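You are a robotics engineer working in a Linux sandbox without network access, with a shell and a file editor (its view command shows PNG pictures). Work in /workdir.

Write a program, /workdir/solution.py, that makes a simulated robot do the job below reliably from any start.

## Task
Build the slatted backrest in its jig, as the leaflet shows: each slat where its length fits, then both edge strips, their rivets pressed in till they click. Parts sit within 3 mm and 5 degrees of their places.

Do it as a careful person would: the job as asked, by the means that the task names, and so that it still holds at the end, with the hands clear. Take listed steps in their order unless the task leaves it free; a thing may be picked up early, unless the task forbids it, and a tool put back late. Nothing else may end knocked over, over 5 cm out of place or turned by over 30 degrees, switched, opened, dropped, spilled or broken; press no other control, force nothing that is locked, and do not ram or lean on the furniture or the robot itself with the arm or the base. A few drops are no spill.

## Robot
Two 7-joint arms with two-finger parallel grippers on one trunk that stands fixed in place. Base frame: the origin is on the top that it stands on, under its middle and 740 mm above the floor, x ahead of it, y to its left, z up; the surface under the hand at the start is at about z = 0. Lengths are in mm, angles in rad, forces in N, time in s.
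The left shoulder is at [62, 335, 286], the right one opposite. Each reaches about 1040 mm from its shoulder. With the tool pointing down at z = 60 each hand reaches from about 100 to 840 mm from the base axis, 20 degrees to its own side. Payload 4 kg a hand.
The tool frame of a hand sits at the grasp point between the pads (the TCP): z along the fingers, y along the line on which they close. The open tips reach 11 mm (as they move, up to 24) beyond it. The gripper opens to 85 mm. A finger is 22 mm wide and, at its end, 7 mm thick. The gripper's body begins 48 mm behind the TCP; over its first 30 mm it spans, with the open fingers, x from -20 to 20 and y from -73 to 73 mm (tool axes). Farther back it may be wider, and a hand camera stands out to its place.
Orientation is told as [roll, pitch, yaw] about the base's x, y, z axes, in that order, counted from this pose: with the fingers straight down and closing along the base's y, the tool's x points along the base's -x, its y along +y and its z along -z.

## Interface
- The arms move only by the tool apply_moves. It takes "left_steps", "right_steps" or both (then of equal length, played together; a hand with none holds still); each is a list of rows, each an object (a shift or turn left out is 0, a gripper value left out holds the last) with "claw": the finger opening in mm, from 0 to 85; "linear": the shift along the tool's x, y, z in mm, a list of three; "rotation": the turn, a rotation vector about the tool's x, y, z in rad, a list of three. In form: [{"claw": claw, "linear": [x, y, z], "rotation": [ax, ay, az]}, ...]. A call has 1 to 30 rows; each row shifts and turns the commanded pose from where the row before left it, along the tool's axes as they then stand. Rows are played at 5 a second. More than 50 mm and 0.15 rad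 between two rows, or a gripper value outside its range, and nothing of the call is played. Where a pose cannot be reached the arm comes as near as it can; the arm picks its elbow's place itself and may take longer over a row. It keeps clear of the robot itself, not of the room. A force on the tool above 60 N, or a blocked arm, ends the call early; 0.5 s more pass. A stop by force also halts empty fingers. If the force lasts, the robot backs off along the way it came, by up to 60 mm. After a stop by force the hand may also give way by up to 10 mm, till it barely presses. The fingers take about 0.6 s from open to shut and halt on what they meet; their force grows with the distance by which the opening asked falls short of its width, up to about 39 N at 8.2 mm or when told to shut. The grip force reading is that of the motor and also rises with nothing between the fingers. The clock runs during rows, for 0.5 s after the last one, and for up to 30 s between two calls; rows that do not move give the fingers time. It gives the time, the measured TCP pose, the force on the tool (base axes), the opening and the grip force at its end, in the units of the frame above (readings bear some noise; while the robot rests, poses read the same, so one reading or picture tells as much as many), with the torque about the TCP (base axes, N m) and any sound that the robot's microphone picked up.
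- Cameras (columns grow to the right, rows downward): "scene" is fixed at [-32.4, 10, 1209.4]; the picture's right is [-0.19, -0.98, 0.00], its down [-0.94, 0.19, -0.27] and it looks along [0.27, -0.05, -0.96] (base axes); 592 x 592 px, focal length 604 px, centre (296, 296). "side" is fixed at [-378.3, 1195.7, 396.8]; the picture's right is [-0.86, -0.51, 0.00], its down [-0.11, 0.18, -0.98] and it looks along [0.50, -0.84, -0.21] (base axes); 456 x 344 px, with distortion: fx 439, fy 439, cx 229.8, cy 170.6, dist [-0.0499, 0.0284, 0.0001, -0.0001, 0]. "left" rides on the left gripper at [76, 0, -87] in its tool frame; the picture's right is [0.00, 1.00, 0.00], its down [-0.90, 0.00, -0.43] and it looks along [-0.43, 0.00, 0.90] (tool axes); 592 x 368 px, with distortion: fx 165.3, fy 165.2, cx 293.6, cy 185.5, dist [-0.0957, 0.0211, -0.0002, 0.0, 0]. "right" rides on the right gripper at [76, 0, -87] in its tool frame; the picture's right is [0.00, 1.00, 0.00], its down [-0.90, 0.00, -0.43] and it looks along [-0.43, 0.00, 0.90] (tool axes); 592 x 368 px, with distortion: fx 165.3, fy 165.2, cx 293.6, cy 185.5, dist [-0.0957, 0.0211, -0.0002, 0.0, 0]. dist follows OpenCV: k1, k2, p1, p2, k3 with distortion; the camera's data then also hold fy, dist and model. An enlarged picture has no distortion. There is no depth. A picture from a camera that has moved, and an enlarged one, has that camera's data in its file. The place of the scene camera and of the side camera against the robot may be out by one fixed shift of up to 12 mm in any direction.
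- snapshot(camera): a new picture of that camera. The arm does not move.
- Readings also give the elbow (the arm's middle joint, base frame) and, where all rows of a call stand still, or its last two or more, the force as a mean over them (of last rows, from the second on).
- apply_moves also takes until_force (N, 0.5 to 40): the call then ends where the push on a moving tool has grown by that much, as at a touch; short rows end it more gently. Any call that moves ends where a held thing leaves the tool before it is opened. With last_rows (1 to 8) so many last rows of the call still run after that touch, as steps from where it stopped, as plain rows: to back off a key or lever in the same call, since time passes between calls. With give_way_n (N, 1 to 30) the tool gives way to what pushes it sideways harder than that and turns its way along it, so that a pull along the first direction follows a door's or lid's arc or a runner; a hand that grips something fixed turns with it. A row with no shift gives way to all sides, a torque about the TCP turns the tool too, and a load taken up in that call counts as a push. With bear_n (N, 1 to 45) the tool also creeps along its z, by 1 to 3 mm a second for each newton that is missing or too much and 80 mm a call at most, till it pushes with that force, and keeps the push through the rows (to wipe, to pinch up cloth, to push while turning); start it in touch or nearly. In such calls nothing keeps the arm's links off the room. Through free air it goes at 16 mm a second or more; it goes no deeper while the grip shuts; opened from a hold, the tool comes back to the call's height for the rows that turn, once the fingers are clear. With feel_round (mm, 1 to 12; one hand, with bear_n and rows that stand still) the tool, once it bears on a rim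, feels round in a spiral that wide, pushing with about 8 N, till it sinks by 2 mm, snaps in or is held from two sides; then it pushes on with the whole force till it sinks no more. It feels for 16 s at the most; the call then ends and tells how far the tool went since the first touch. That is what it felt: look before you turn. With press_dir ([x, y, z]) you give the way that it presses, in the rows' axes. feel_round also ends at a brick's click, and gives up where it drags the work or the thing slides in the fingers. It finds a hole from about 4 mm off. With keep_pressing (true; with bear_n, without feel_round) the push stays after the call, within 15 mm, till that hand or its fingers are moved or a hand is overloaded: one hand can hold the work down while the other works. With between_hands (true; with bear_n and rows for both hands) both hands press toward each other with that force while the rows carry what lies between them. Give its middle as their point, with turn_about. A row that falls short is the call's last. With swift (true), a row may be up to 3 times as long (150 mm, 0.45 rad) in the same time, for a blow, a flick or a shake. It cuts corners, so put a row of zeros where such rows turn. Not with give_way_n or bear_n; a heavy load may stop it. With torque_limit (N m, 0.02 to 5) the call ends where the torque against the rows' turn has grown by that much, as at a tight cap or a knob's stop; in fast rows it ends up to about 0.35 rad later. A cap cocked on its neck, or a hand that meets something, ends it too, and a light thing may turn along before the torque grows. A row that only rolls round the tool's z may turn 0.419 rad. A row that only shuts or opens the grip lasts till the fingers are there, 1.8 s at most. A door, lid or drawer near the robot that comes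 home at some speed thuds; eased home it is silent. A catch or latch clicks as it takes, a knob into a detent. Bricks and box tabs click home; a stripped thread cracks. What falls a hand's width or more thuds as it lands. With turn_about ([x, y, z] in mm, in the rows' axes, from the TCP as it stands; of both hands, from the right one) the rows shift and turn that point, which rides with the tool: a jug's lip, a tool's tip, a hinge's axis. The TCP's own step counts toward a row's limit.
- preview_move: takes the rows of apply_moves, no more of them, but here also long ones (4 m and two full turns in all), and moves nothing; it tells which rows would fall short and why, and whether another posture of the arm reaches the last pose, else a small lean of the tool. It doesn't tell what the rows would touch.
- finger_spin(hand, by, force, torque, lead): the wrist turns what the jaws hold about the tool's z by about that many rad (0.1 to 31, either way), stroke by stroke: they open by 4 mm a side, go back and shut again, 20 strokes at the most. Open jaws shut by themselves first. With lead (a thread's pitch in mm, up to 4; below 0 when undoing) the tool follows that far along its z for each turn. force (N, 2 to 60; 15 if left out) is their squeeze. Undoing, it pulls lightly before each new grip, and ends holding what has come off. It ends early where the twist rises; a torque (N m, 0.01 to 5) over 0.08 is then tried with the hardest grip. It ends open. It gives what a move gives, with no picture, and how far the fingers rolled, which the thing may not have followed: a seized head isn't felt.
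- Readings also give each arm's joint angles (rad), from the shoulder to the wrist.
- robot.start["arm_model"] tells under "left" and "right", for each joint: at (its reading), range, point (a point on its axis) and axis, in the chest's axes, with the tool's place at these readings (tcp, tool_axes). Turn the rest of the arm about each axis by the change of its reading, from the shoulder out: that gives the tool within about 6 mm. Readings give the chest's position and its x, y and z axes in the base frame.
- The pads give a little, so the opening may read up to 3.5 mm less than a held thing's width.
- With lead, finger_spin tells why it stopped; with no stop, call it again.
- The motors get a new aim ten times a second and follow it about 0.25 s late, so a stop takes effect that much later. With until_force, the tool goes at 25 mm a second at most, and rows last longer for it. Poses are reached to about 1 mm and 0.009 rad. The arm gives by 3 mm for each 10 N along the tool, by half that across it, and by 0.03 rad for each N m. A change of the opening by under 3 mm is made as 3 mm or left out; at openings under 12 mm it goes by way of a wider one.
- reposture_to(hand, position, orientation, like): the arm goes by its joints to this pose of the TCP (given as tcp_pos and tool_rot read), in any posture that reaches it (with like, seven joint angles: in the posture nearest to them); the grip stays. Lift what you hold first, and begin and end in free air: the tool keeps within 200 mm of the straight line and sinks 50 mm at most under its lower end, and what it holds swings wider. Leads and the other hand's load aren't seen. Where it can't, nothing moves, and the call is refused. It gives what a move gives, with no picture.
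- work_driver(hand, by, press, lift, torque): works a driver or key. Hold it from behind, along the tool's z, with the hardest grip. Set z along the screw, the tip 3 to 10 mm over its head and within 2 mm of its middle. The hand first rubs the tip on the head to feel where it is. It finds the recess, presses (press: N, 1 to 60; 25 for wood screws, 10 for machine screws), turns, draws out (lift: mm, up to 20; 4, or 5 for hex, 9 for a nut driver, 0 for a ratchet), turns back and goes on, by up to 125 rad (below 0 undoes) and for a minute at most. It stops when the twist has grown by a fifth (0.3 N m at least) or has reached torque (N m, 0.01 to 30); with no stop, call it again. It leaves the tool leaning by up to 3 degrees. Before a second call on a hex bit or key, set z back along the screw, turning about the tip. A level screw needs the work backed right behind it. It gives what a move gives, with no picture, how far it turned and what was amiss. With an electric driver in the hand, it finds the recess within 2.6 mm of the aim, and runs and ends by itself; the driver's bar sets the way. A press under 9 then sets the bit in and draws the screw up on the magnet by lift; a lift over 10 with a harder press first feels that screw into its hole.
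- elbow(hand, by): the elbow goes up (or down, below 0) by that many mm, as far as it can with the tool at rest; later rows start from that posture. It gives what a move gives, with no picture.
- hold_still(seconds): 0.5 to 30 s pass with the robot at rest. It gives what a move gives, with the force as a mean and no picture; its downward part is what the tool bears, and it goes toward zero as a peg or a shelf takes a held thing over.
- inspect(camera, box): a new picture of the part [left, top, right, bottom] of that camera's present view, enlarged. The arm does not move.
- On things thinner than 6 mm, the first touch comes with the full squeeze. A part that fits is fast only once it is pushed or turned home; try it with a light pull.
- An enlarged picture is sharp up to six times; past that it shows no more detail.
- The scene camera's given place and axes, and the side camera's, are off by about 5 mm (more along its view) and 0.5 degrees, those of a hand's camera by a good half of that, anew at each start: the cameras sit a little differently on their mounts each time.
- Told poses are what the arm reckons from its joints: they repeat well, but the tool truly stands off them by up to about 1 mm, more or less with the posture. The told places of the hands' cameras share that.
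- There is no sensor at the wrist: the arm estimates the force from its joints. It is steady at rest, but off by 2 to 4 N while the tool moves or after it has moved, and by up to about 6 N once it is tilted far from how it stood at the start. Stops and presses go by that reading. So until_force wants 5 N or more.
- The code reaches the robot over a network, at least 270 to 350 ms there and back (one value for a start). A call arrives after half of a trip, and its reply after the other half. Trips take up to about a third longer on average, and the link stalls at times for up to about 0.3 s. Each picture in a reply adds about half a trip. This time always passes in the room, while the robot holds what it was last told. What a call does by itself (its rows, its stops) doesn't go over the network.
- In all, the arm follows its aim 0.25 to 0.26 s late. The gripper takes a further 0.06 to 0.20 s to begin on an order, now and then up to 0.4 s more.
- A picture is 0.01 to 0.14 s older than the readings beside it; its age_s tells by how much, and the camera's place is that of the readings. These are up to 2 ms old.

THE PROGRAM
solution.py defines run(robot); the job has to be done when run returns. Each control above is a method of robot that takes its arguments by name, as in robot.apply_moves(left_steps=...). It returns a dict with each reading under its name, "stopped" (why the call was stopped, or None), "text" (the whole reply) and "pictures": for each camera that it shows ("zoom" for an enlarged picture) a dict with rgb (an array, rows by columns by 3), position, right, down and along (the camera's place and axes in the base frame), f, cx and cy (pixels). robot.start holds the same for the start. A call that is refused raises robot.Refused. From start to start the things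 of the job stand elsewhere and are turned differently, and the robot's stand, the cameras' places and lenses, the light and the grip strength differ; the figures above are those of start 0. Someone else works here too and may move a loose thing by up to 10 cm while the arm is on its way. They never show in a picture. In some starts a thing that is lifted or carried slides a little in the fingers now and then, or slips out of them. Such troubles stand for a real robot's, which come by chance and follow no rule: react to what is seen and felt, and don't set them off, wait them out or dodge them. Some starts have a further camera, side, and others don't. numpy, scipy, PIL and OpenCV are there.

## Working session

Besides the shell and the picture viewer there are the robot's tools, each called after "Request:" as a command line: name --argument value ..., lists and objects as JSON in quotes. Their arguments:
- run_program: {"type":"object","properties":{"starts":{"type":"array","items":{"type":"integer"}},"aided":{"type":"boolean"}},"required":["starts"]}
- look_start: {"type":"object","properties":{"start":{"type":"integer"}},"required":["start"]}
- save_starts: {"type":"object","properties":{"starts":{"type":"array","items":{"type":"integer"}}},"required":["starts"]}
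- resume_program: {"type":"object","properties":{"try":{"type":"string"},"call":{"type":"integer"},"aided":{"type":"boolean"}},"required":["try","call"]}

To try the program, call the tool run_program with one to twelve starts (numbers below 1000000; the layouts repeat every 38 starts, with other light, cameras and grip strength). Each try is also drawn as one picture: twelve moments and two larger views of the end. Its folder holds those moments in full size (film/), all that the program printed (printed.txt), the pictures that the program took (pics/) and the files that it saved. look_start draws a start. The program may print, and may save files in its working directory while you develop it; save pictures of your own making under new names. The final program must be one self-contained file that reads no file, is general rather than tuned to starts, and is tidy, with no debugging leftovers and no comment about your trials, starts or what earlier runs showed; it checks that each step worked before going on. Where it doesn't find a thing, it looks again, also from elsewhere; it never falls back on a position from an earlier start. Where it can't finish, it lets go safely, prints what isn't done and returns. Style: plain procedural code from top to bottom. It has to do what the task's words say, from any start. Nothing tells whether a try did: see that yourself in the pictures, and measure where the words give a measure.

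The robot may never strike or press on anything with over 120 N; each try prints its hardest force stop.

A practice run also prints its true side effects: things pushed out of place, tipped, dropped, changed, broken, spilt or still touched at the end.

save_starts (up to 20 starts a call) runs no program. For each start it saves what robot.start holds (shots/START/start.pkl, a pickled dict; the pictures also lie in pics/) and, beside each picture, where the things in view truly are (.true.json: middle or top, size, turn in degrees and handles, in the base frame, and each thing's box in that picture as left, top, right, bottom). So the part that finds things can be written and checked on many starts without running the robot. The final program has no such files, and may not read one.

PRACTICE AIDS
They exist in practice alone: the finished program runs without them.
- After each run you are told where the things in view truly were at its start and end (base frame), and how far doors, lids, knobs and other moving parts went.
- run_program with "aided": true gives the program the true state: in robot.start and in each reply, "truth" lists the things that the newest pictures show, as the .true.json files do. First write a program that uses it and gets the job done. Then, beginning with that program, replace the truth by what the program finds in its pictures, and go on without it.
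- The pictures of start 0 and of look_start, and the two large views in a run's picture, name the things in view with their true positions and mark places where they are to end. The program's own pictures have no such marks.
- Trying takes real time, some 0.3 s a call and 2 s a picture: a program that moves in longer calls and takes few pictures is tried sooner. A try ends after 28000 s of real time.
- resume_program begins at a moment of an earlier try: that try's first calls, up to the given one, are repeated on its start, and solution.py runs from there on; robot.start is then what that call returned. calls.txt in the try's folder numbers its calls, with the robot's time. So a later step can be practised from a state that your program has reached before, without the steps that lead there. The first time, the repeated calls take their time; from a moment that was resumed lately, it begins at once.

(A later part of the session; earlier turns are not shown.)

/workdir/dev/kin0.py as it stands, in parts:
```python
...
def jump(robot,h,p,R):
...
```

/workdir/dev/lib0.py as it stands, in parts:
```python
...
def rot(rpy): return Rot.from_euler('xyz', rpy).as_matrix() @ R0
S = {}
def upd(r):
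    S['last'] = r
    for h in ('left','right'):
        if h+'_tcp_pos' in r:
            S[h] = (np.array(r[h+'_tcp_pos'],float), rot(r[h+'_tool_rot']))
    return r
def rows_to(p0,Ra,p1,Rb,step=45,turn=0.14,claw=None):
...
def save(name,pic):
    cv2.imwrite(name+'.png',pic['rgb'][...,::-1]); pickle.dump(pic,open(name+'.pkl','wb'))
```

View /workdir/view/a.png

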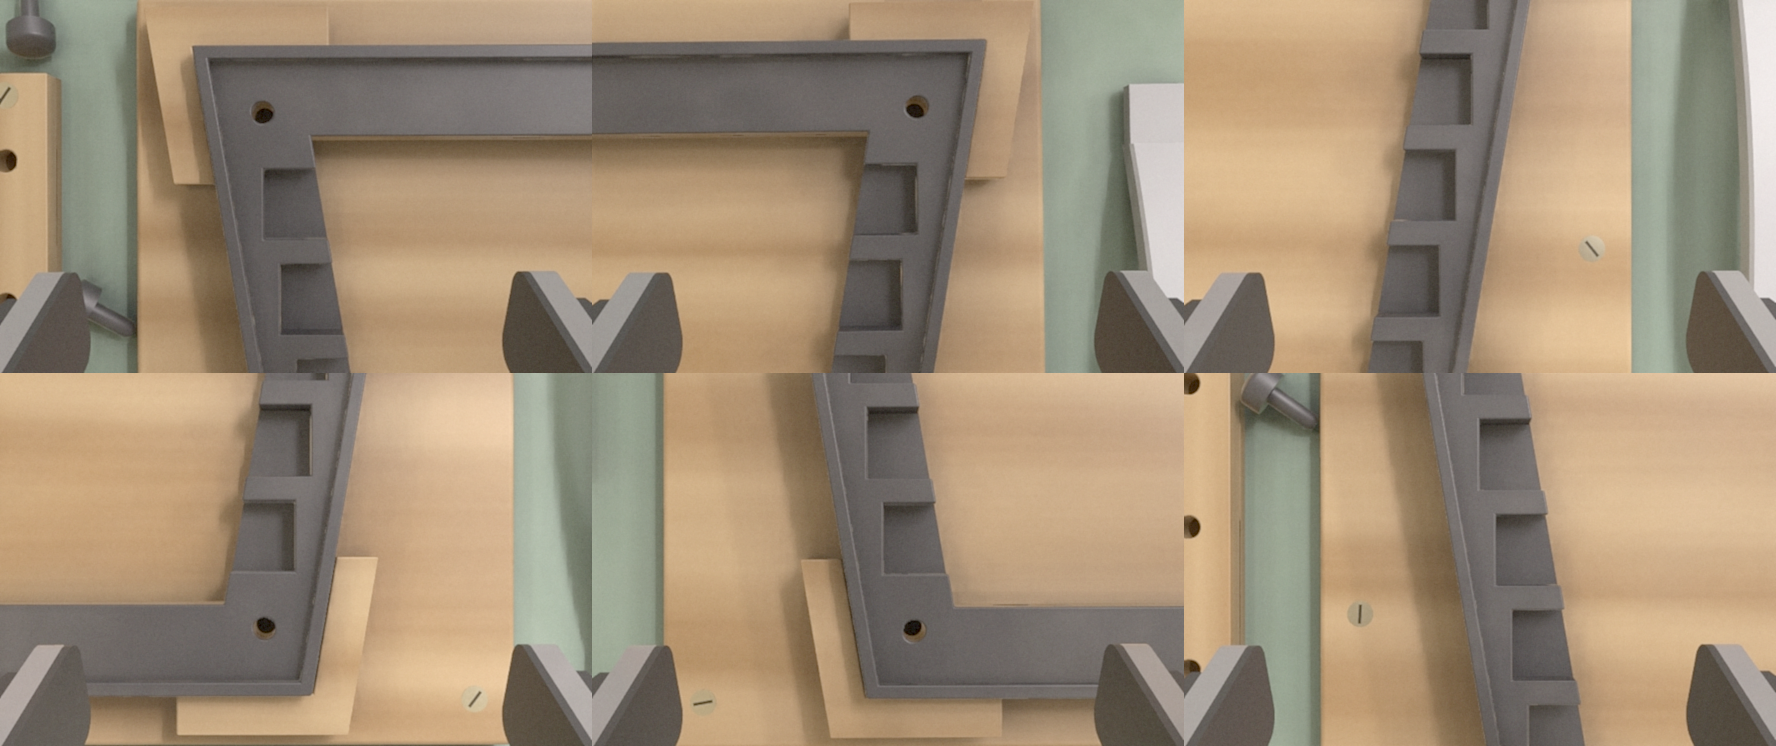

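View /workdir/view/b.png

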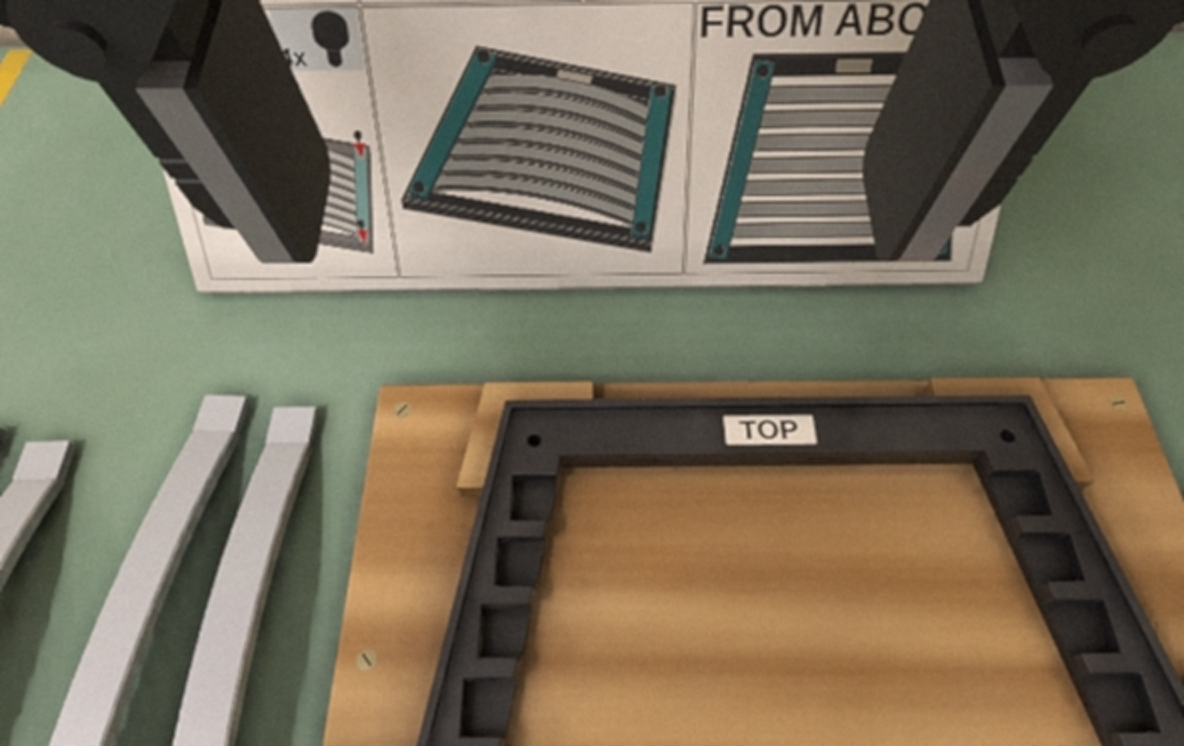

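```bash
cd /workdir; cat > dev/lib1.py <<'E'
CMD={}
def jumpc(robot,h,p,R):
    r=jump(robot,h,p,R)
    if r: CMD[h]=S[h]
    return r
def goc(robot,h,p,R=None,claw=None,step=45,still=0,quiet=False,**kw):
    p0,Ra=CMD[h]
    if R is None: R=Ra
    p=np.array(p,float)
    rows=rows_to(p0,Ra,p,R,step=step,claw=claw)+[{}]*still
    while rows:
        r=upd(robot.apply_moves(**{h+'_steps':rows[:30]},**kw)); rows=rows[30:]
    CMD[h]=(p,R)
    if r['stopped']: CMD[h]=S[h]
    if not quiet: print(h,'go',p.round(1),'err',(S[h][0]-p).round(1),(1000*Rot.from_matrix(S[h][1]@R.T).as_rotvec()).round(0),'F',r[h+'_contact_force'],'w',r[h+'_gripper_width'],r['stopped'],'t',r['time_s'])
    return r
def aim(P,dist,yaw,tilt):
    # camera looks at P from dist; tilt=0: camera straight down; tilt=-0.4456: tool straight down
    R=rot([0,0,yaw])@Rot.from_rotvec([0,0.4456+tilt,0]).as_matrix()
    C=np.array(P)-dist*(R@np.array([-0.431,0,0.902]))
    return C-R@np.array([76,0,-87]),R
def zoomb(robot,h,name,c=(294,185),half=50):
    z=robot.inspect(camera=h,box=[c[0]-half,c[1]-half*0.62,c[0]+half,c[1]+half*0.62]); p=z['pictures']['zoom']
    p['tcp']=np.array(S[h][0]); p['R']=S[h][1]; p['w']=S['last'][h+'_gripper_width']; save(name,p)
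    return p
E
cat dev/lib0.py dev/kin0.py dev/lib1.py > solution.py; cat >> solution.py <<'E'
def run(robot):
    upd(robot.start)
    z=robot.inspect(camera='scene',box=[210,40,450,200]); save('leaf',z['pictures']['zoom'])
    jumpc(robot,'left',[400,330,330],rot([0,0,-1.57]))
    jumpc(robot,'right',[400,-250,250],rot([0,0,0.6]))
    P=np.array([262,-150,24]); k=0
    for yaw in (0.6,1.6,2.6,3.6,4.6):
        for tilt,dist in ((0,190),(-0.55,200)):
            p,R=aim(P,dist,yaw,tilt)
            goc(robot,'right',p,R,still=2)
            zoomb(robot,'right','k%02d'%k,half=70); k+=1
    goc(robot,'right',[330,-100,150],rot([0,0,3.14]),still=2)
    goc(robot,'right',[330,-100,150],rot([0,0,1.57]),still=2)
    for d in ([0,0,0],[0.5,0,0],[1,0,0],[1.5,0,0],[2,0,0],[1.5,0,0],[1,0,0],[0.5,0,0],[0,0,0],[0,0.5,0],[0,1,0],[0,1.5,0],[0,1,0],[0,0.5,0],[0,0,0],[0,0,-0.5],[0,0,-1],[0,0,-1.5],[0,0,-1],[0,0,-0.5]):
        goc(robot,'right',np.array([330,-100,150])+d,still=1)
    for d in (2,4,6,8,10,8,6,4,2,0,-2,-4):
        goc(robot,'right',np.array([330,-100,150]),rot([0,0,1.57+d/1000]),still=1)
    goc(robot,'right',[330,-520,150],rot([0,0,1.57]),still=2)
    for w in (85,60,40,20,0):
        r=goc(robot,'right',[330,-520,150],claw=w,still=4)
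        zoomb(robot,'right','f%02d'%w,c=(294,235),half=100 if w>50 else 60)
    goc(robot,'right',[400,-150,200],rot([0,0,3.14]),claw=85)
    R=rot([0,0,-1.57])@Rot.from_rotvec([0,-0.9,0]).as_matrix()
    goc(robot,'left',[400,120,260],R)
    save('grip_side',robot.snapshot(camera='left')['pictures']['left'])
    zoomb(robot,'left','grip_sidez',c=(294,190),half=130)
    goc(robot,'right',[400,-150,200],rot([0,0,3.14]),claw=15)
    zoomb(robot,'left','grip_sidez2',c=(294,190),half=130)
    goc(robot,'right',[400,-150,200],rot([0,0,1.57]),claw=15)
    zoomb(robot,'left','grip_sidez3',c=(294,190),half=130)
E
```

```text
(no output)
```

Request:
run_program --starts '[14]'

```text
start 14: the program ran to its end; ended at 134 s after 76 calls; force stops 0; side effects: none; picture: runs/006_start14/film.png
truly, at the start (base frame, mm): back slat middle [246.0, 205.0, 14.0], turned 12.0 degrees; back slat middle [461.0, 271.0, 14.0], turned 0.0 degrees; back slat middle [356.0, 310.0, 14.0], turned 0.0 degrees; back slat middle [369.0, 353.0, 14.0], turned 3.0 degrees; back slat middle [362.0, -290.0, 14.0], turned 0.0 degrees; back slat middle [340.0, -341.0, 14.0], turned -6.0 degrees; back slat middle [356.0, -390.0, 14.0], turned 0.0 degrees; edge strip middle [244.0, 408.0, 4.0], turned -94.0 degrees; edge strip middle [336.0, -434.0, 4.0], turned -91.0 degrees; push rivet middle [401.0, -204.0, 10.0], turned -126.0 degrees; push rivet middle [203.0, -159.0, 10.0], turned -165.0 degrees; push rivet middle [397.0, -489.0, 8.0], turned 43.0 degrees; push rivet middle [128.0, -72.0, 8.0], turned -142.0 degrees; backrest frame middle [361.0, -15.0, 19.0], turned -90.0 degrees; leaflet middle [642.0, -50.0, 133.0], turned -85.0 degrees; arm pad middle [326.0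, 520.0, 14.0], turned -90.0 degrees
truly, at the end (base frame, mm): back slat middle [246.0, 205.0, 14.0], turned 12.0 degrees; back slat middle [461.0, 271.0, 14.0], turned 0.0 degrees; back slat middle [356.0, 310.0, 14.0], turned 0.0 degrees; back slat middle [369.0, 353.0, 14.0], turned 3.0 degrees; back slat middle [362.0, -290.0, 14.0], turned 0.0 degrees; back slat middle [340.0, -341.0, 14.0], turned -6.0 degrees; back slat middle [356.0, -390.0, 14.0], turned 0.0 degrees; edge strip middle [244.0, 408.0, 4.0], turned -94.0 degrees; edge strip middle [336.0, -434.0, 4.0], turned -91.0 degrees; push rivet middle [401.0, -204.0, 10.0], turned -126.0 degrees; push rivet middle [203.0, -159.0, 10.0], turned -165.0 degrees; push rivet middle [397.0, -489.0, 8.0], turned 43.0 degrees; push rivet middle [128.0, -72.0, 8.0], turned -142.0 degrees; backrest frame middle [361.0, -15.0, 19.0], turned -90.0 degrees; leaflet middle [642.0, -50.0, 133.0], turned -85.0 degrees
54.] F [1.4, 0.8, 0.0] w 85.2 None t 90.6
right go [ 330. -100.  150.] err [ 49.4 -48.2 -23. ] [  12.  262. -456.] F [1.4, 0.7, -0.1] w 85.2 None t 91.8
right go [ 330. -100.  150.] err [ 49.4 -48.2 -23. ] [  11.  262. -458.] F [1.5, 0.8, -0.2] w 85.2 None t 93.0
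right go [ 330. -100.  150.] err [ 49.4 -48.2 -23. ] [  11.  262. -460.] F [1.3, 0.8, 0.0] w 85.2 None t 94.2
right go [ 330. -100.  150.] err [ 49.2 -48.4 -22.5] [  10.  263. -453.] F [1.1, 0.5, -0.6] w 85.2 None t 95.5
right go [ 330. -100.  150.] err [ 49.2 -48.4 -22.6] [  10.  263. -455.] F [1.0, 0.7, -0.7] w 85.2 None t 96.7
right go [ 330. -100.  150.] err [ 49.2 -48.4 -22.6] [  10.  263. -453.] F [1.0, 0.6, -0.6] w 85.2 None t 97.9
right go [ 330. -100.  150.] err [ 49.2 -48.4 -22.6] [  10.  263. -451.] F [1.2, 0.7, -0.6] w 85.2 None t 99.1
right go [ 330. -100.  150.] err [ 49.2 -48.5 -22.6] [  12.  262. -459.] F [0.6, 0.6, -0.5] w 85.2 None t 100.3
right go [ 330. -100.  150.] err [ 49.2 -48.5 -22.6] [  12.  262. -457.] F [0.6, 0.8, -0.5] w 85.2 None t 101.6
right go [ 330. -100.  150.] err [ 49.2 -48.5 -22.6] [  12.  262. -455.] F [0.8, 0.8, -0.6] w 85.2 None t 102.8
right go [ 330. -100.  150.] err [ 49.2 -48.5 -22.6] [  12.  262. -453.] F [0.7, 0.8, -0.3] w 85.2 None t 104.0
right go [ 330. -100.  150.] err [ 49.2 -48.5 -22.6] [  13.  262. -451.] F [0.7, 0.7, -0.5] w 85.2 None t 105.3
right go [ 330. -520.  150.] err [-134.3   -6.    -2.4] [  11.  265. -460.] F [1.0, 1.9, -1.4] w 85.2 None t 108.5
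right go [ 330. -520.  150.] err [-134.3   -6.    -2.4] [  11.  265. -460.] F [1.1, 1.8, -1.3] w 85.2 None t 110.3
right go [ 330. -520.  150.] err [-134.3   -6.    -2.4] [  11.  265. -460.] F [1.1, 1.8, -1.4] w 60.4 None t 113.0
right go [ 330. -520.  150.] err [-134.3   -6.    -2.5] [  11.  265. -460.] F [1.2, 1.8, -1.3] w 40.4 None t 115.7
right go [ 330. -520.  150.] err [-134.3   -6.    -2.5] [  11.  265. -460.] F [1.4, 1.8, -1.3] w 20.4 None t 118.3
right go [ 330. -520.  150.] err [-134.3   -6.    -2.5] [  11.  265. -460.] F [1.2, 1.9, -1.3] w 0.0 None t 120.8
right go [ 400. -150.  200.] err [ 30.2 -76.5 -39.6] [  11.  269. -456.] F [-0.3, -0.5, -2.0] w 85.2 None t 124.5
left go [400. 120. 260.] err [0.7 1.3 0.5] [ 3. -6.  2.] F [1.0, 0.5, 1.3] w 85.2 None t 126.7
right go [ 400. -150.  200.] err [ 30.3 -77.4 -39. ] [  12.  262. -455.] F [0.0, 0.1, -0.6] w 15.2 None t 129.4
right go [ 400. -150.  200.] err [ 30.5 -77.9 -38.9] [  16.  262. -456.] F [1.3, 1.0, -0.3] w 15.2 None t 133.1
```

```bash
cd /workdir; head -40 runs/006_start14/printed.txt | cut -c1-400; cd runs/006_start14; python3 - <<'E'
import cv2,numpy as np
L=[cv2.imread(f'k{i:02d}.png') for i in range(10)]+[cv2.imread('grip_sidez.png'),cv2.imread('grip_sidez3.png')]
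M=np.vstack([np.hstack(L[i:i+3]) for i in (0,3,6,9)])
M=(255*(M/255.)**0.7).astype(np.uint8)
cv2.imwrite('/workdir/view/a.png',M)
l=cv2.imread('leaf.png')
cv2.imwrite('/workdir/view/b.png',cv2.resize(l[:400],None,fx=2,fy=2,interpolation=cv2.INTER_CUBIC))
E
```

```text
left jump [400. 330. 330.] [-0.    0.08  0.    1.7   0.    1.36 -1.57] -> [399.9, 329.4, 329.8] [0.005, 0.08, 0.007, 1.702, 0.002, 1.363, -1.571] [93.8, 334.9, 705.1] None t 13.2
right jump [ 400. -250.  250.] [ 0.23  0.16  0.    1.87  0.    1.1  -2.77] -> [399.6, -249.9, 249.7] [0.182, 0.168, -0.052, 1.871, 0.009, 1.107, -2.777] [130.0, -323.1, 701.1] None t 29.0
right go [ 287.6 -132.5  102.7] err [ 1.3  0.3 -0.7] [-4. -9. -1.] F [-0.1, 0.3, -0.7] w 85.2 None t 31.2
right go [ 245.6 -161.2  115.8] err [ 0.9  0.1 -0.6] [ 3. -0. -5.] F [1.5, 0.9, -0.9] w 85.2 None t 33.8
right go [ 261.1 -119.   102.7] err [ 1.8  0.7 -0.1] [ 3. -2. -1.] F [-0.2, -0.3, -0.5] w 85.2 None t 37.3
right go [ 262.6 -169.9  115.8] err [ 1.4  0.6 -0. ] [ 2. -5.  1.] F [1.2, -0.8, 0.6] w 85.2 None t 39.9
right go [ 235.4 -134.   102.7] err [ 1.   1.  -0.5] [ 6. -6.  1.] F [1.5, -1.5, 0.9] w 85.2 None t 43.5
right go [ 279.  -160.2  115.8] err [1.2 0.4 0.2] [-3. -8. -1.] F [0.2, 0.6, -1.2] w 85.2 None t 46.5
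right go [ 234.2 -163.7  102.7] err [22.1  2.5  6.5] [  12.  267. -458.] F [0.5, -1.4, -0.6] w 85.2 None t 49.5
right go [ 279.8 -141.2  115.8] err [ 29.6 -19.8  -6.6] [  17.  266. -459.] F [0.3, 1.5, -1.0] w 85.2 None t 52.2
right go [ 258.5 -180.9  102.7] err [13.9 -5.7  2.1] [  13.  265. -452.] F [0.4, -1.3, 0.5] w 85.2 None t 56.1
right go [ 264.2 -130.2  115.8] err [ 36.8 -14.3  -2.7] [  13.  264. -453.] F [-0.6, 0.3, -2.1] w 85.2 None t 58.6
right go [ 330. -100.  150.] err [ 49.5 -48.2 -22.4] [   8.  266. -451.] F [-1.3, 0.0, -0.9] w 85.2 None t 62.5
right go [ 330. -100.  150.] err [ 49.4 -48.5 -22.4] [  12.  263. -454.] F [1.3, 0.6, -0.8] w 85.2 None t 66.2
right go [ 330. -100.  150.] err [ 49.4 -48.5 -22.5] [  12.  263. -454.] F [1.3, 0.5, -0.6] w 85.2 None t 67.4
right go [ 330.5 -100.   150. ] err [ 48.9 -48.5 -22.5] [  12.  263. -454.] F [1.4, 0.6, -0.7] w 85.2 None t 68.6
right go [ 331. -100.  150.] err [ 48.4 -48.5 -22.5] [  12.  263. -454.] F [1.3, 0.5, -0.7] w 85.2 None t 69.8
right go [ 331.5 -100.   150. ] err [ 49.  -48.7 -22.5] [  12.  263. -454.] F [0.4, -0.2, -0.4] w 85.2 None t 71.0
right go [ 332. -100.  150.] err [ 48.5 -49.9 -23.4] [  12.  263. -454.] F [-0.2, 0.6, 0.5] w 85.2 None t 72.3
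right go [ 331.5 -100.   150. ] err [ 48.8 -49.  -22.8] [  12.  263. -452.] F [0.5, 0.8, -0.1] w 85.2 None t 73.5
right go [ 331. -100.  150.] err [ 49.3 -49.1 -22.9] [  12.  262. -454.] F [0.6, 0.9, -0.2] w 85.2 None t 74.7
right go [ 330.5 -100.   150. ] err [ 48.9 -49.4 -22.9] [  12.  262. -454.] F [1.3, 1.4, -0.4] w 85.2 None t 75.9
right go [ 330. -100.  150.] err [ 49.3 -48.2 -23. ] [  12.  262. -454.] F [1.1, 0.2, -1.2] w 85.2 None t 77.2
right go [330.  -99.5 150. ] err [ 49.3 -48.7 -22.9] [  12.  262. -454.] F [1.1, 0.2, -1.3] w 85.2 None t 78.4
right go [330. -99. 150.] err [ 49.3 -49.2 -22.9] [  12.  262. -454.] F [1.1, 0.1, -1.3] w 85.2 None t 79.6
right go [330.  -98.5 150. ] err [ 49.2 -48.7 -23. ] [  12.  262. -454.] F [1.5, -0.3, -0.5] w 85.2 None t 80.8
right go [330. -99. 150.] err [ 49.2 -48.2 -22.9] [  12.  262. -454.] F [1.6, -0.2, -0.5] w 85.2 None t 82.0
right go [330.  -99.5 150. ] err [ 49.4 -48.7 -22.9] [  12.  262. -454.] F [2.0, 0.8, -1.7] w 85.2 None t 83.2
right go [ 330. -100.  150.] err [ 49.4 -48.2 -22.9] [  12.  262. -454.] F [2.0, 0.7, -1.4] w 85.2 None t 84.5
right go [ 330.  -100.   149.5] err [ 49.4 -48.2 -22.4] [  12.  262. -454.] F [2.3, 0.8, -1.6] w 85.2 None t 85.7
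right go [ 330. -100.  149.] err [ 49.4 -48.2 -21.9] [  12.  262. -454.] F [2.1, 0.7, -1.7] w 85.2 None t 86.9
right go [ 330.  -100.   148.5] err [ 48.5 -48.3 -22.7] [  12.  262. -454.] F [1.1, -0.2, -0.3] w 85.2 None t 88.1
right go [ 330. -100.  149.] err [ 48.5 -48.3 -23.1] [  12.  262. -454.] F [1.0, -0.2, -0.4] w 85.2 None t 89.3
right go [ 330.  -100.   149.5] err [ 49.5 -48.2 -22.5] [  12.  262. -454.] F [1.4, 0.8, 0.0] w 85.2 None t 90.6
right go [ 330. -100.  150.] err [ 49.4 -48.2 -23. ] [  12.  262. -456.] F [1.4, 0.7, -0.1] w 85.2 None t 91.8
right go [ 330. -100.  150.] err [ 49.4 -48.2 -23. ] [  11.  262. -458.] F [1.5, 0.8, -0.2] w 85.2 None t 93.0
right go [ 330. -100.  150.] err [ 49.4 -48.2 -23. ] [  11.  262. -460.] F [1.3, 0.8, 0.0] w 85.2 None t 94.2
right go [ 330. -100.  150.] err [ 49.2 -48.4 -22.5] [  10.  263. -453.] F [1.1, 0.5, -0.6] w 85.2 None t 95.5
right go [ 330. -100.  150.] err [ 49.2 -48.4 -22.6] [  10.  263. -455.] F [1.0, 0.7, -0.7] w 85.2 None t 96.7
right go [ 330. -100.  150.] err [ 49.2 -48.4 -22.6] [  10.  263. -453.] F [1.0, 0.6, -0.6] w 85.2 None t 97.9
```

View /workdir/view/b.png

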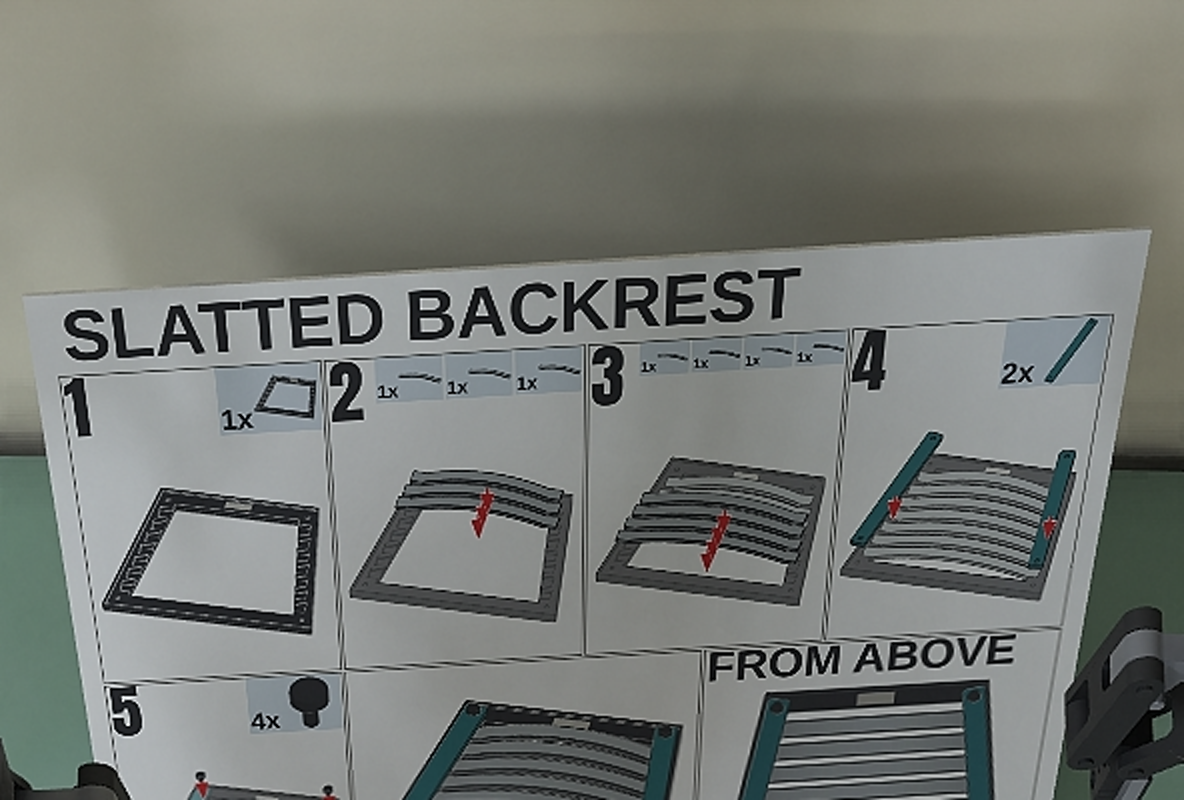

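```bash
cd /workdir/runs/006_start14; python3 - <<'E'
import cv2,numpy as np
L=[cv2.imread(f) for f in ('grip_sidez.png','grip_sidez2.png','grip_sidez3.png','f85.png','f20.png','f00.png','k00.png','k01.png','k03.png')]
M=np.vstack([np.hstack(L[i:i+3]) for i in (0,3,6)])
M=(255*(M/255.)**0.7).astype(np.uint8)
cv2.imwrite('/workdir/view/a.png',M)
E
```

```text
(no output)
```

View /workdir/view/a.png

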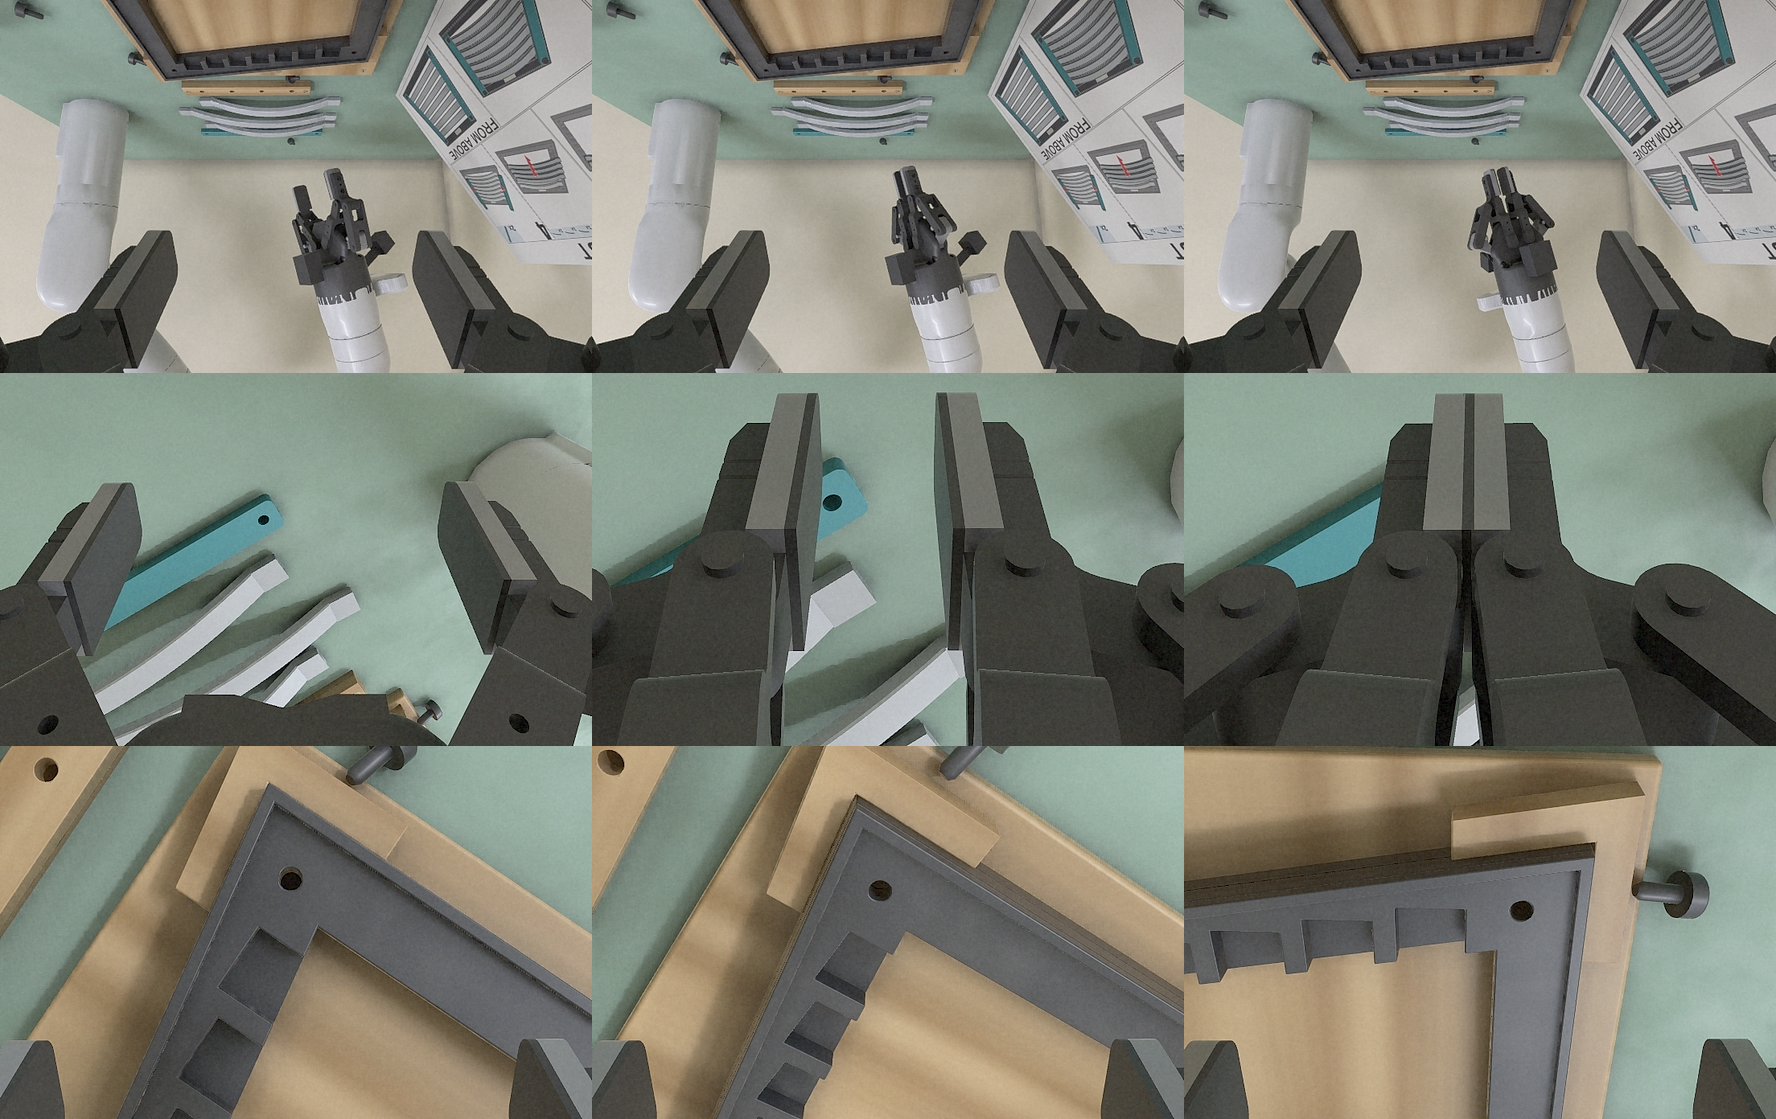

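```bash
cd /workdir; cat > dev/core0.py <<'E'
import time, pickle
import cv2
import numpy as np
from scipy.spatial.transform import Rotation as Rot
HANDS=('left','right')
SIDE={'left':1,'right':-1}
UPPER,FORE,WRIST=420.8,314.4,309.4
ARM={h:{} for h in HANDS}
G={}
def wrap(a): return (a+np.pi)%(2*np.pi)-np.pi
def tool_axes(heading,lean=0.0): return Rot.from_euler('ZXY',[heading,np.pi,lean]).as_matrix()
def heading_lean(R):
    h=np.arctan2(R[0,1],-R[1,1]); return h,np.arctan2(-(-R[2,0]),-R[2,2])
def shoulder(h): return np.array([60,330*SIDE[h],285.7])
def posture(h,p,R):
    w=p-WRIST*R[:,2]-shoulder(h); d=np.linalg.norm(w)
    c=(d*d-UPPER**2-FORE**2)/(2*UPPER*FORE)
    if abs(c)>1: return None
    q4=np.arccos(c); az=np.arctan2(w[1],w[0])
    q2=np.arctan2(np.hypot(w[0],w[1]),w[2])-np.arctan2(FORE*np.sin(q4),UPPER+FORE*c)
    M=Rot.from_euler('ZY',[az,q2+q4]).as_matrix().T@R@np.diag([-1,-1,1.])
    q5,q6,q7=np.arctan2(M[1,2],M[0,2]),np.arccos(np.clip(M[2,2],-1,1)),np.arctan2(M[2,1],-M[2,0])
    s=SIDE[h]
    return np.array([-s*az,q2,0,q4,s*q5,q6,s*q7])
def note(r):
    G['last']=r
    for h in HANDS:
        if h+'_tcp_pos' in r:
            ARM[h].update(p=np.array(r[h+'_tcp_pos'],float),R=Rot.from_euler('xyz',r[h+'_tool_rot']).as_matrix()@np.diag([-1.,1,-1]),q=np.array(r[h+'_joint angles']),w=r[h+'_gripper_width'],F=np.array(r[h+'_contact_force']))
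    return r
def rows_along(start,poses,step=45,turn=0.14):
    rows=[]; p0,R0=start
    for p1,R1 in poses:
        rv=Rot.from_matrix(R0.T@R1).as_rotvec()
        n=int(max(1,np.ceil(np.linalg.norm(p1-p0)/step),np.ceil(np.linalg.norm(rv)/turn)))
        for i in range(n):
            R=R0@Rot.from_rotvec(rv*i/n).as_matrix()
            rows.append({'linear':(R.T@(p1-p0)/n).tolist(),'rotation':(rv/n).tolist()})
        p0,R0=p1,R1
    return rows
def play(robot,h,poses,claw=None,step=45,still=0,quiet=False,**kw):
    a=ARM[h]; poses=[(np.array(p,float),R) for p,R in poses]
    rows=rows_along(a['aim'],poses,step)+[{} for _ in range(still)]
    if claw is not None: rows[0]['claw']=claw
    while rows:
        r=note(robot.apply_moves(**{h+'_steps':rows[:30]},**kw)); rows=rows[30:]
        if r['stopped']: break
    p,R=poses[-1]; a['aim']=(p,R)
    e=a['p']-p; er=1000*Rot.from_matrix(a['R']@R.T).as_rotvec()
    if not quiet: print(h,'go',p.round(1),'err',e.round(1),er.round(0),'F',a['F'],'w',a['w'],'q',a['q'].round(2),r['stopped'],'t',r['time_s'])
    if r['stopped'] or np.linalg.norm(e)>6:
        a['aim']=(a['p'],a['R']); print([l for l in r['text'].split('\n') if not l.startswith(('left_','right_','chest'))])
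    return r
def jump(robot,h,p,R):
    p=np.array(p,float); q=posture(h,p,R)
    r=note(robot.reposture_to(hand=h,position=p.tolist(),orientation=Rot.from_matrix(R@np.diag([-1.,1,-1])).as_euler('xyz').tolist(),like=q.tolist()))
    a=ARM[h]; a['aim']=(p,R)
    print(h,'jump',p,q.round(2),'->',a['p'],a['q'].round(2),r['stopped'],r['time_s'])
def arc(h,start,p1,R1):
    p0,R0=start; s=shoulder(h); out=[]
    def par(p,R):
        hd,ln=heading_lean(R); w=p-WRIST*R[:,2]-s; az=np.arctan2(w[1],w[0])
        return np.array([np.hypot(w[0],w[1]),az,p[2],wrap(hd-az),ln])
    A,B=par(p0,R0),par(np.array(p1,float),R1)
    n=int(max(1,np.linalg.norm(p1-p0)/45+1,abs(B[3]+B[1]-A[3]-A[1])/0.13+1,abs(B[4]-A[4])/0.13+1))
    for i in range(1,n+1):
        r,az,z,hd,ln=A+(B-A)*i/n; R=tool_axes(hd+az,ln)
        p=s+np.array([r*np.cos(az),r*np.sin(az),0])+WRIST*R[:,2]; p[2]=z; out.append((p,R))
    return out
def travel(robot,h,p,R,**kw):
    return play(robot,h,arc(h,ARM[h]['aim'],np.array(p,float),R),**kw)
def view_pose(P,dist,heading,lean):
    R=tool_axes(heading,lean)
    return np.array(P)-dist*(R@np.array([-0.431,0,0.902]))-R@np.array([76,0,-87]),R
def shot(robot,h,name,c=(294,185),half=50,cam=None):
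    z=robot.inspect(camera=cam or h,box=[c[0]-half,c[1]-half*0.62,c[0]+half,c[1]+half*0.62]); p=z['pictures']['zoom']
    p['tcp']=ARM[h]['p']; p['R']=ARM[h]['R']; p['w']=ARM[h]['w']; p['q']=ARM[h]['q']; p['hand']=h
    cv2.imwrite(name+'.png',p['rgb'][...,::-1]); pickle.dump(p,open(name+'.pkl','wb'))
    return p
E
python3 - <<'E'
exec(open('/workdir/dev/core0.py').read())
print(heading_lean(tool_axes(0.7,0.3)),heading_lean(tool_axes(-2.7,-0.5)))
print(posture('right',np.array([330,-228.9,88.7]),tool_axes(-np.pi/2,0.4456)))
print(posture('left',np.array([400,0,100.]),tool_axes(np.pi,0)))
E
cat dev/core0.py > solution.py; cat >> solution.py <<'E'
def run(robot):
    t0=time.time()
    note(robot.start)
    jump(robot,'left',[360,400,330],tool_axes(0))
    jump(robot,'right',[400,-330,250],tool_axes(0))
    print('real',time.time()-t0)
    r=robot.preview_move(right_steps=rows_along(ARM['right']['aim'],[(np.array([400,-330,40.]),tool_axes(0)),(np.array([200,-330,40.]),tool_axes(0))],step=300)); print(r)
    r=robot.preview_move(right_steps=rows_along(ARM['right']['aim'],[(np.array([400,-330,40.]),tool_axes(0))],step=300)); print(r)
    play(robot,'right',[([400,-330,120],tool_axes(0)),([200,-330,120],tool_axes(0)),([400,-330,120],tool_axes(0))]); print(G['last']['text'])
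    h='right'; k=0
    for P,views in (([262,-150,24],((-2.0,0.3,190),(-2.0,-0.2,210),(-0.8,0.1,190),(0.7,-0.15,210),(2.2,0.1,190),(3.3,0.5,190))),
                    ([460,-130,24],((-2.0,0.3,190),(-0.8,-0.1,200),(0.7,0.4,190),(2.4,0.1,190))),
                    ([460,100,24],((-1.8,0.0,190),(0.7,0.4,190),(2.4,0.1,190))),
                    ([262,120,24],((-1.8,0.0,190),(0.7,0.4,190),(2.4,0.1,190))),
                    ([361,-15,24],((2.4,0.4,380),(0.8,0.4,380),(-0.8,0.4,380),(-2.0,0.2,380)))):
        for hd,ln,d in views:
            travel(robot,h,*view_pose(P,d,hd,ln),still=2); shot(robot,h,'k%02d'%k,half=70 if d<300 else 130); k+=1
    print('real',time.time()-t0)
    R=tool_axes(1.57); T=np.array([361,-15,100.]); travel(robot,h,T+[0,0,30],R)
    for step in (45,45,5,5,2,2):
        play(robot,h,[(T+[0,0,10],R),(T,R)],step=step,still=1)
    for d in (0.3,0.6,0.9,1.2):
        play(robot,h,[(T+[d,0,10],R),(T+[d,0,0],R)],step=5,still=1)
    for d in (2,4,6,8):
        R2=tool_axes(1.57+d/1000); play(robot,h,[(T+[0,0,10],R2),(T,R2)],step=5,still=1)
    print('real',time.time()-t0)
    travel(robot,h,[330,-520,150],tool_axes(1.57))
    for w in (85,60,40,20,0):
        play(robot,h,[ARM[h]['aim']],claw=w,still=4)
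        shot(robot,h,'f%02d'%w,c=(294,235),half=100 if w>50 else 60)
    travel(robot,h,[380,-150,200],tool_axes(0),claw=15)
    travel(robot,'left',[380,130,290],tool_axes(1.57,-1.1))
    for i,hd in enumerate((0,1.57,3.14)):
        travel(robot,h,[380,-150,200],tool_axes(hd),still=2)
        shot(robot,'left','g%d'%i,c=(294,190),half=110)
    print('real',time.time()-t0)
E
```

```text
(np.float64(0.7), np.float64(0.30000000000000004)) (np.float64(-2.7), np.float64(-0.5000000000000001))
[ 0.71504423  0.53459668  0.          2.13412943  0.45657176  0.83032854
 -2.65697018]
[7.70473898e-01 6.26091430e-01 0.00000000e+00 1.70772587e+00
 1.21588527e-16 8.07775355e-01 2.37111876e+00]
```

Request:
run_program --starts '[14]'

```text
start 14: the program ran to its end; ended at 193 s after 82 calls; force stops 0; side effects: none; picture: runs/007_start14/film.png
truly, at the start (base frame, mm): back slat middle [246.0, 205.0, 14.0], turned 12.0 degrees; back slat middle [461.0, 271.0, 14.0], turned 0.0 degrees; back slat middle [356.0, 310.0, 14.0], turned 0.0 degrees; back slat middle [369.0, 353.0, 14.0], turned 3.0 degrees; back slat middle [362.0, -290.0, 14.0], turned 0.0 degrees; back slat middle [340.0, -341.0, 14.0], turned -6.0 degrees; back slat middle [356.0, -390.0, 14.0], turned 0.0 degrees; edge strip middle [244.0, 408.0, 4.0], turned -94.0 degrees; edge strip middle [336.0, -434.0, 4.0], turned -91.0 degrees; push rivet middle [401.0, -204.0, 10.0], turned -126.0 degrees; push rivet middle [203.0, -159.0, 10.0], turned -165.0 degrees; push rivet middle [397.0, -489.0, 8.0], turned 43.0 degrees; push rivet middle [128.0, -72.0, 8.0], turned -142.0 degrees; backrest frame middle [361.0, -15.0, 19.0], turned -90.0 degrees; leaflet middle [642.0, -50.0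, 133.0], turned -85.0 degrees; arm pad middle [326.0, 520.0, 14.0], turned -90.0 degrees
truly, at the end (base frame, mm): back slat middle [246.0, 205.0, 14.0], turned 12.0 degrees; back slat middle [461.0, 271.0, 14.0], turned 0.0 degrees; back slat middle [356.0, 310.0, 14.0], turned 0.0 degrees; back slat middle [369.0, 353.0, 14.0], turned 3.0 degrees; back slat middle [362.0, -290.0, 14.0], turned 0.0 degrees; back slat middle [340.0, -341.0, 14.0], turned -6.0 degrees; back slat middle [356.0, -390.0, 14.0], turned 0.0 degrees; edge strip middle [244.0, 408.0, 4.0], turned -94.0 degrees; edge strip middle [336.0, -434.0, 4.0], turned -91.0 degrees; push rivet middle [401.0, -204.0, 10.0], turned -126.0 degrees; push rivet middle [203.0, -159.0, 10.0], turned -165.0 degrees; push rivet middle [397.0, -489.0, 8.0], turned 43.0 degrees; push rivet middle [128.0, -72.0, 8.0], turned -142.0 degrees; backrest frame middle [361.0, -15.0, 19.0], turned -90.0 degrees; leaflet middle [672.0, -66.0, 133.0], turned -86.0 degrees
 [-2.  3. -5.] F [0.8 0.4 1. ] w 85.2 q [ 0.16  0.86 -1.07  1.82  0.88  1.04 -0.02] None t 151.0
right go [361. -15. 100.] err [-0.1  0.   0. ] [-2.  2. -7.] F [ 0.3 -1.2  1.5] w 85.2 q [ 0.16  0.86 -1.07  1.82  0.87  1.03 -0.02] None t 152.8
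right go [361. -15. 100.] err [-0.2  0.   0. ] [-2.  2. -9.] F [-0.4  0.7  0.6] w 85.2 q [ 0.17  0.85 -1.06  1.82  0.87  1.03 -0.02] None t 154.7
real 119.3292727470398
right go [ 330. -520.  150.] err [ 72.  104.1 -10.4] [-8.  2. 17.] F [ 0.8 -0.3 -0.6] w 85.2 q [-1.08  0.74 -1.29  2.04  0.85  1.06  0.95] stopped in row 18 (right hand): the arm was blocked (upper arm on something outside); the commanded pose is now the measured one t 159.8
['time_s: 159.8', "right joints allow a turn about the tool's z of: [6.283, -2.618]", 'the right upper arm leant on something, up to 33 N', 'stops so far: 1', 'stopped in row 18 (right hand): the arm was blocked (upper arm on something outside); the commanded pose is now the measured one']
right go [ 402.  -415.9  139.6] err [ 0.1  0.1 -0.1] [ 1.  0. -0.] F [ 0.7 -0.4 -0.5] w 85.2 q [-1.08  0.74 -1.29  2.04  0.85  1.06  0.95] None t 161.6
right go [ 402.  -415.9  139.6] err [ 0.1  0.1 -0.1] [ 1.  0. -0.] F [ 0.9 -0.3 -0.6] w 60.4 q [-1.08  0.74 -1.29  2.04  0.85  1.06  0.95] None t 164.3
right go [ 402.  -415.9  139.6] err [ 0.1  0.1 -0.1] [ 1.  0. -0.] F [ 0.7 -0.3 -0.6] w 40.4 q [-1.08  0.74 -1.29  2.04  0.85  1.06  0.95] None t 167.0
right go [ 402.  -415.9  139.6] err [ 0.1  0.1 -0.1] [ 1.  0. -0.] F [ 0.7 -0.3 -0.5] w 20.4 q [-1.08  0.74 -1.29  2.04  0.85  1.06  0.95] None t 169.5
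right go [ 402.  -415.9  139.6] err [ 0.1  0.1 -0.1] [ 1.  0. -0.] F [ 0.7 -0.3 -0.4] w 0.0 q [-1.08  0.74 -1.29  2.04  0.85  1.06  0.95] None t 172.0
right go [ 380. -150.  200.] err [-0.4  0.2  0.4] [-2.  2.  1.] F [ 0.5 -0.9 -1. ] w 14.8 q [-0.15  0.4  -0.89  1.9   0.37  1.01 -0.9 ] None t 175.9
left go [380. 130. 290.] err [-0.2 -0.9  0.4] [-3.  0. -2.] F [ 1.7 -0.1  1.5] w 85.2 q [-0.28  0.35 -0.05  2.16 -1.1   1.31 -0.65] None t 181.9
right go [ 380. -150.  200.] err [-0.3  0.1  0.3] [-0.  2.  4.] F [ 0.8 -1.   0.1] w 14.8 q [-0.16  0.4  -0.89  1.9   0.37  1.01 -0.89] None t 183.4
right go [ 380. -150.  200.] err [-0.2  0.4  0.2] [ 3. -4. -2.] F [ 0.6  0.  -0.6] w 14.8 q [-0.36  0.62 -1.31  1.9   0.66  1.15  0.36] None t 187.7
right go [ 380. -150.  200.] err [ 0.  -0.2  0. ] [ 2.  2. -1.] F [0.5 0.1 0.4] w 14.8 q [-0.37  0.94 -1.67  1.89  0.94  1.46  1.62] None t 192.0
real 150.21149325370789
```

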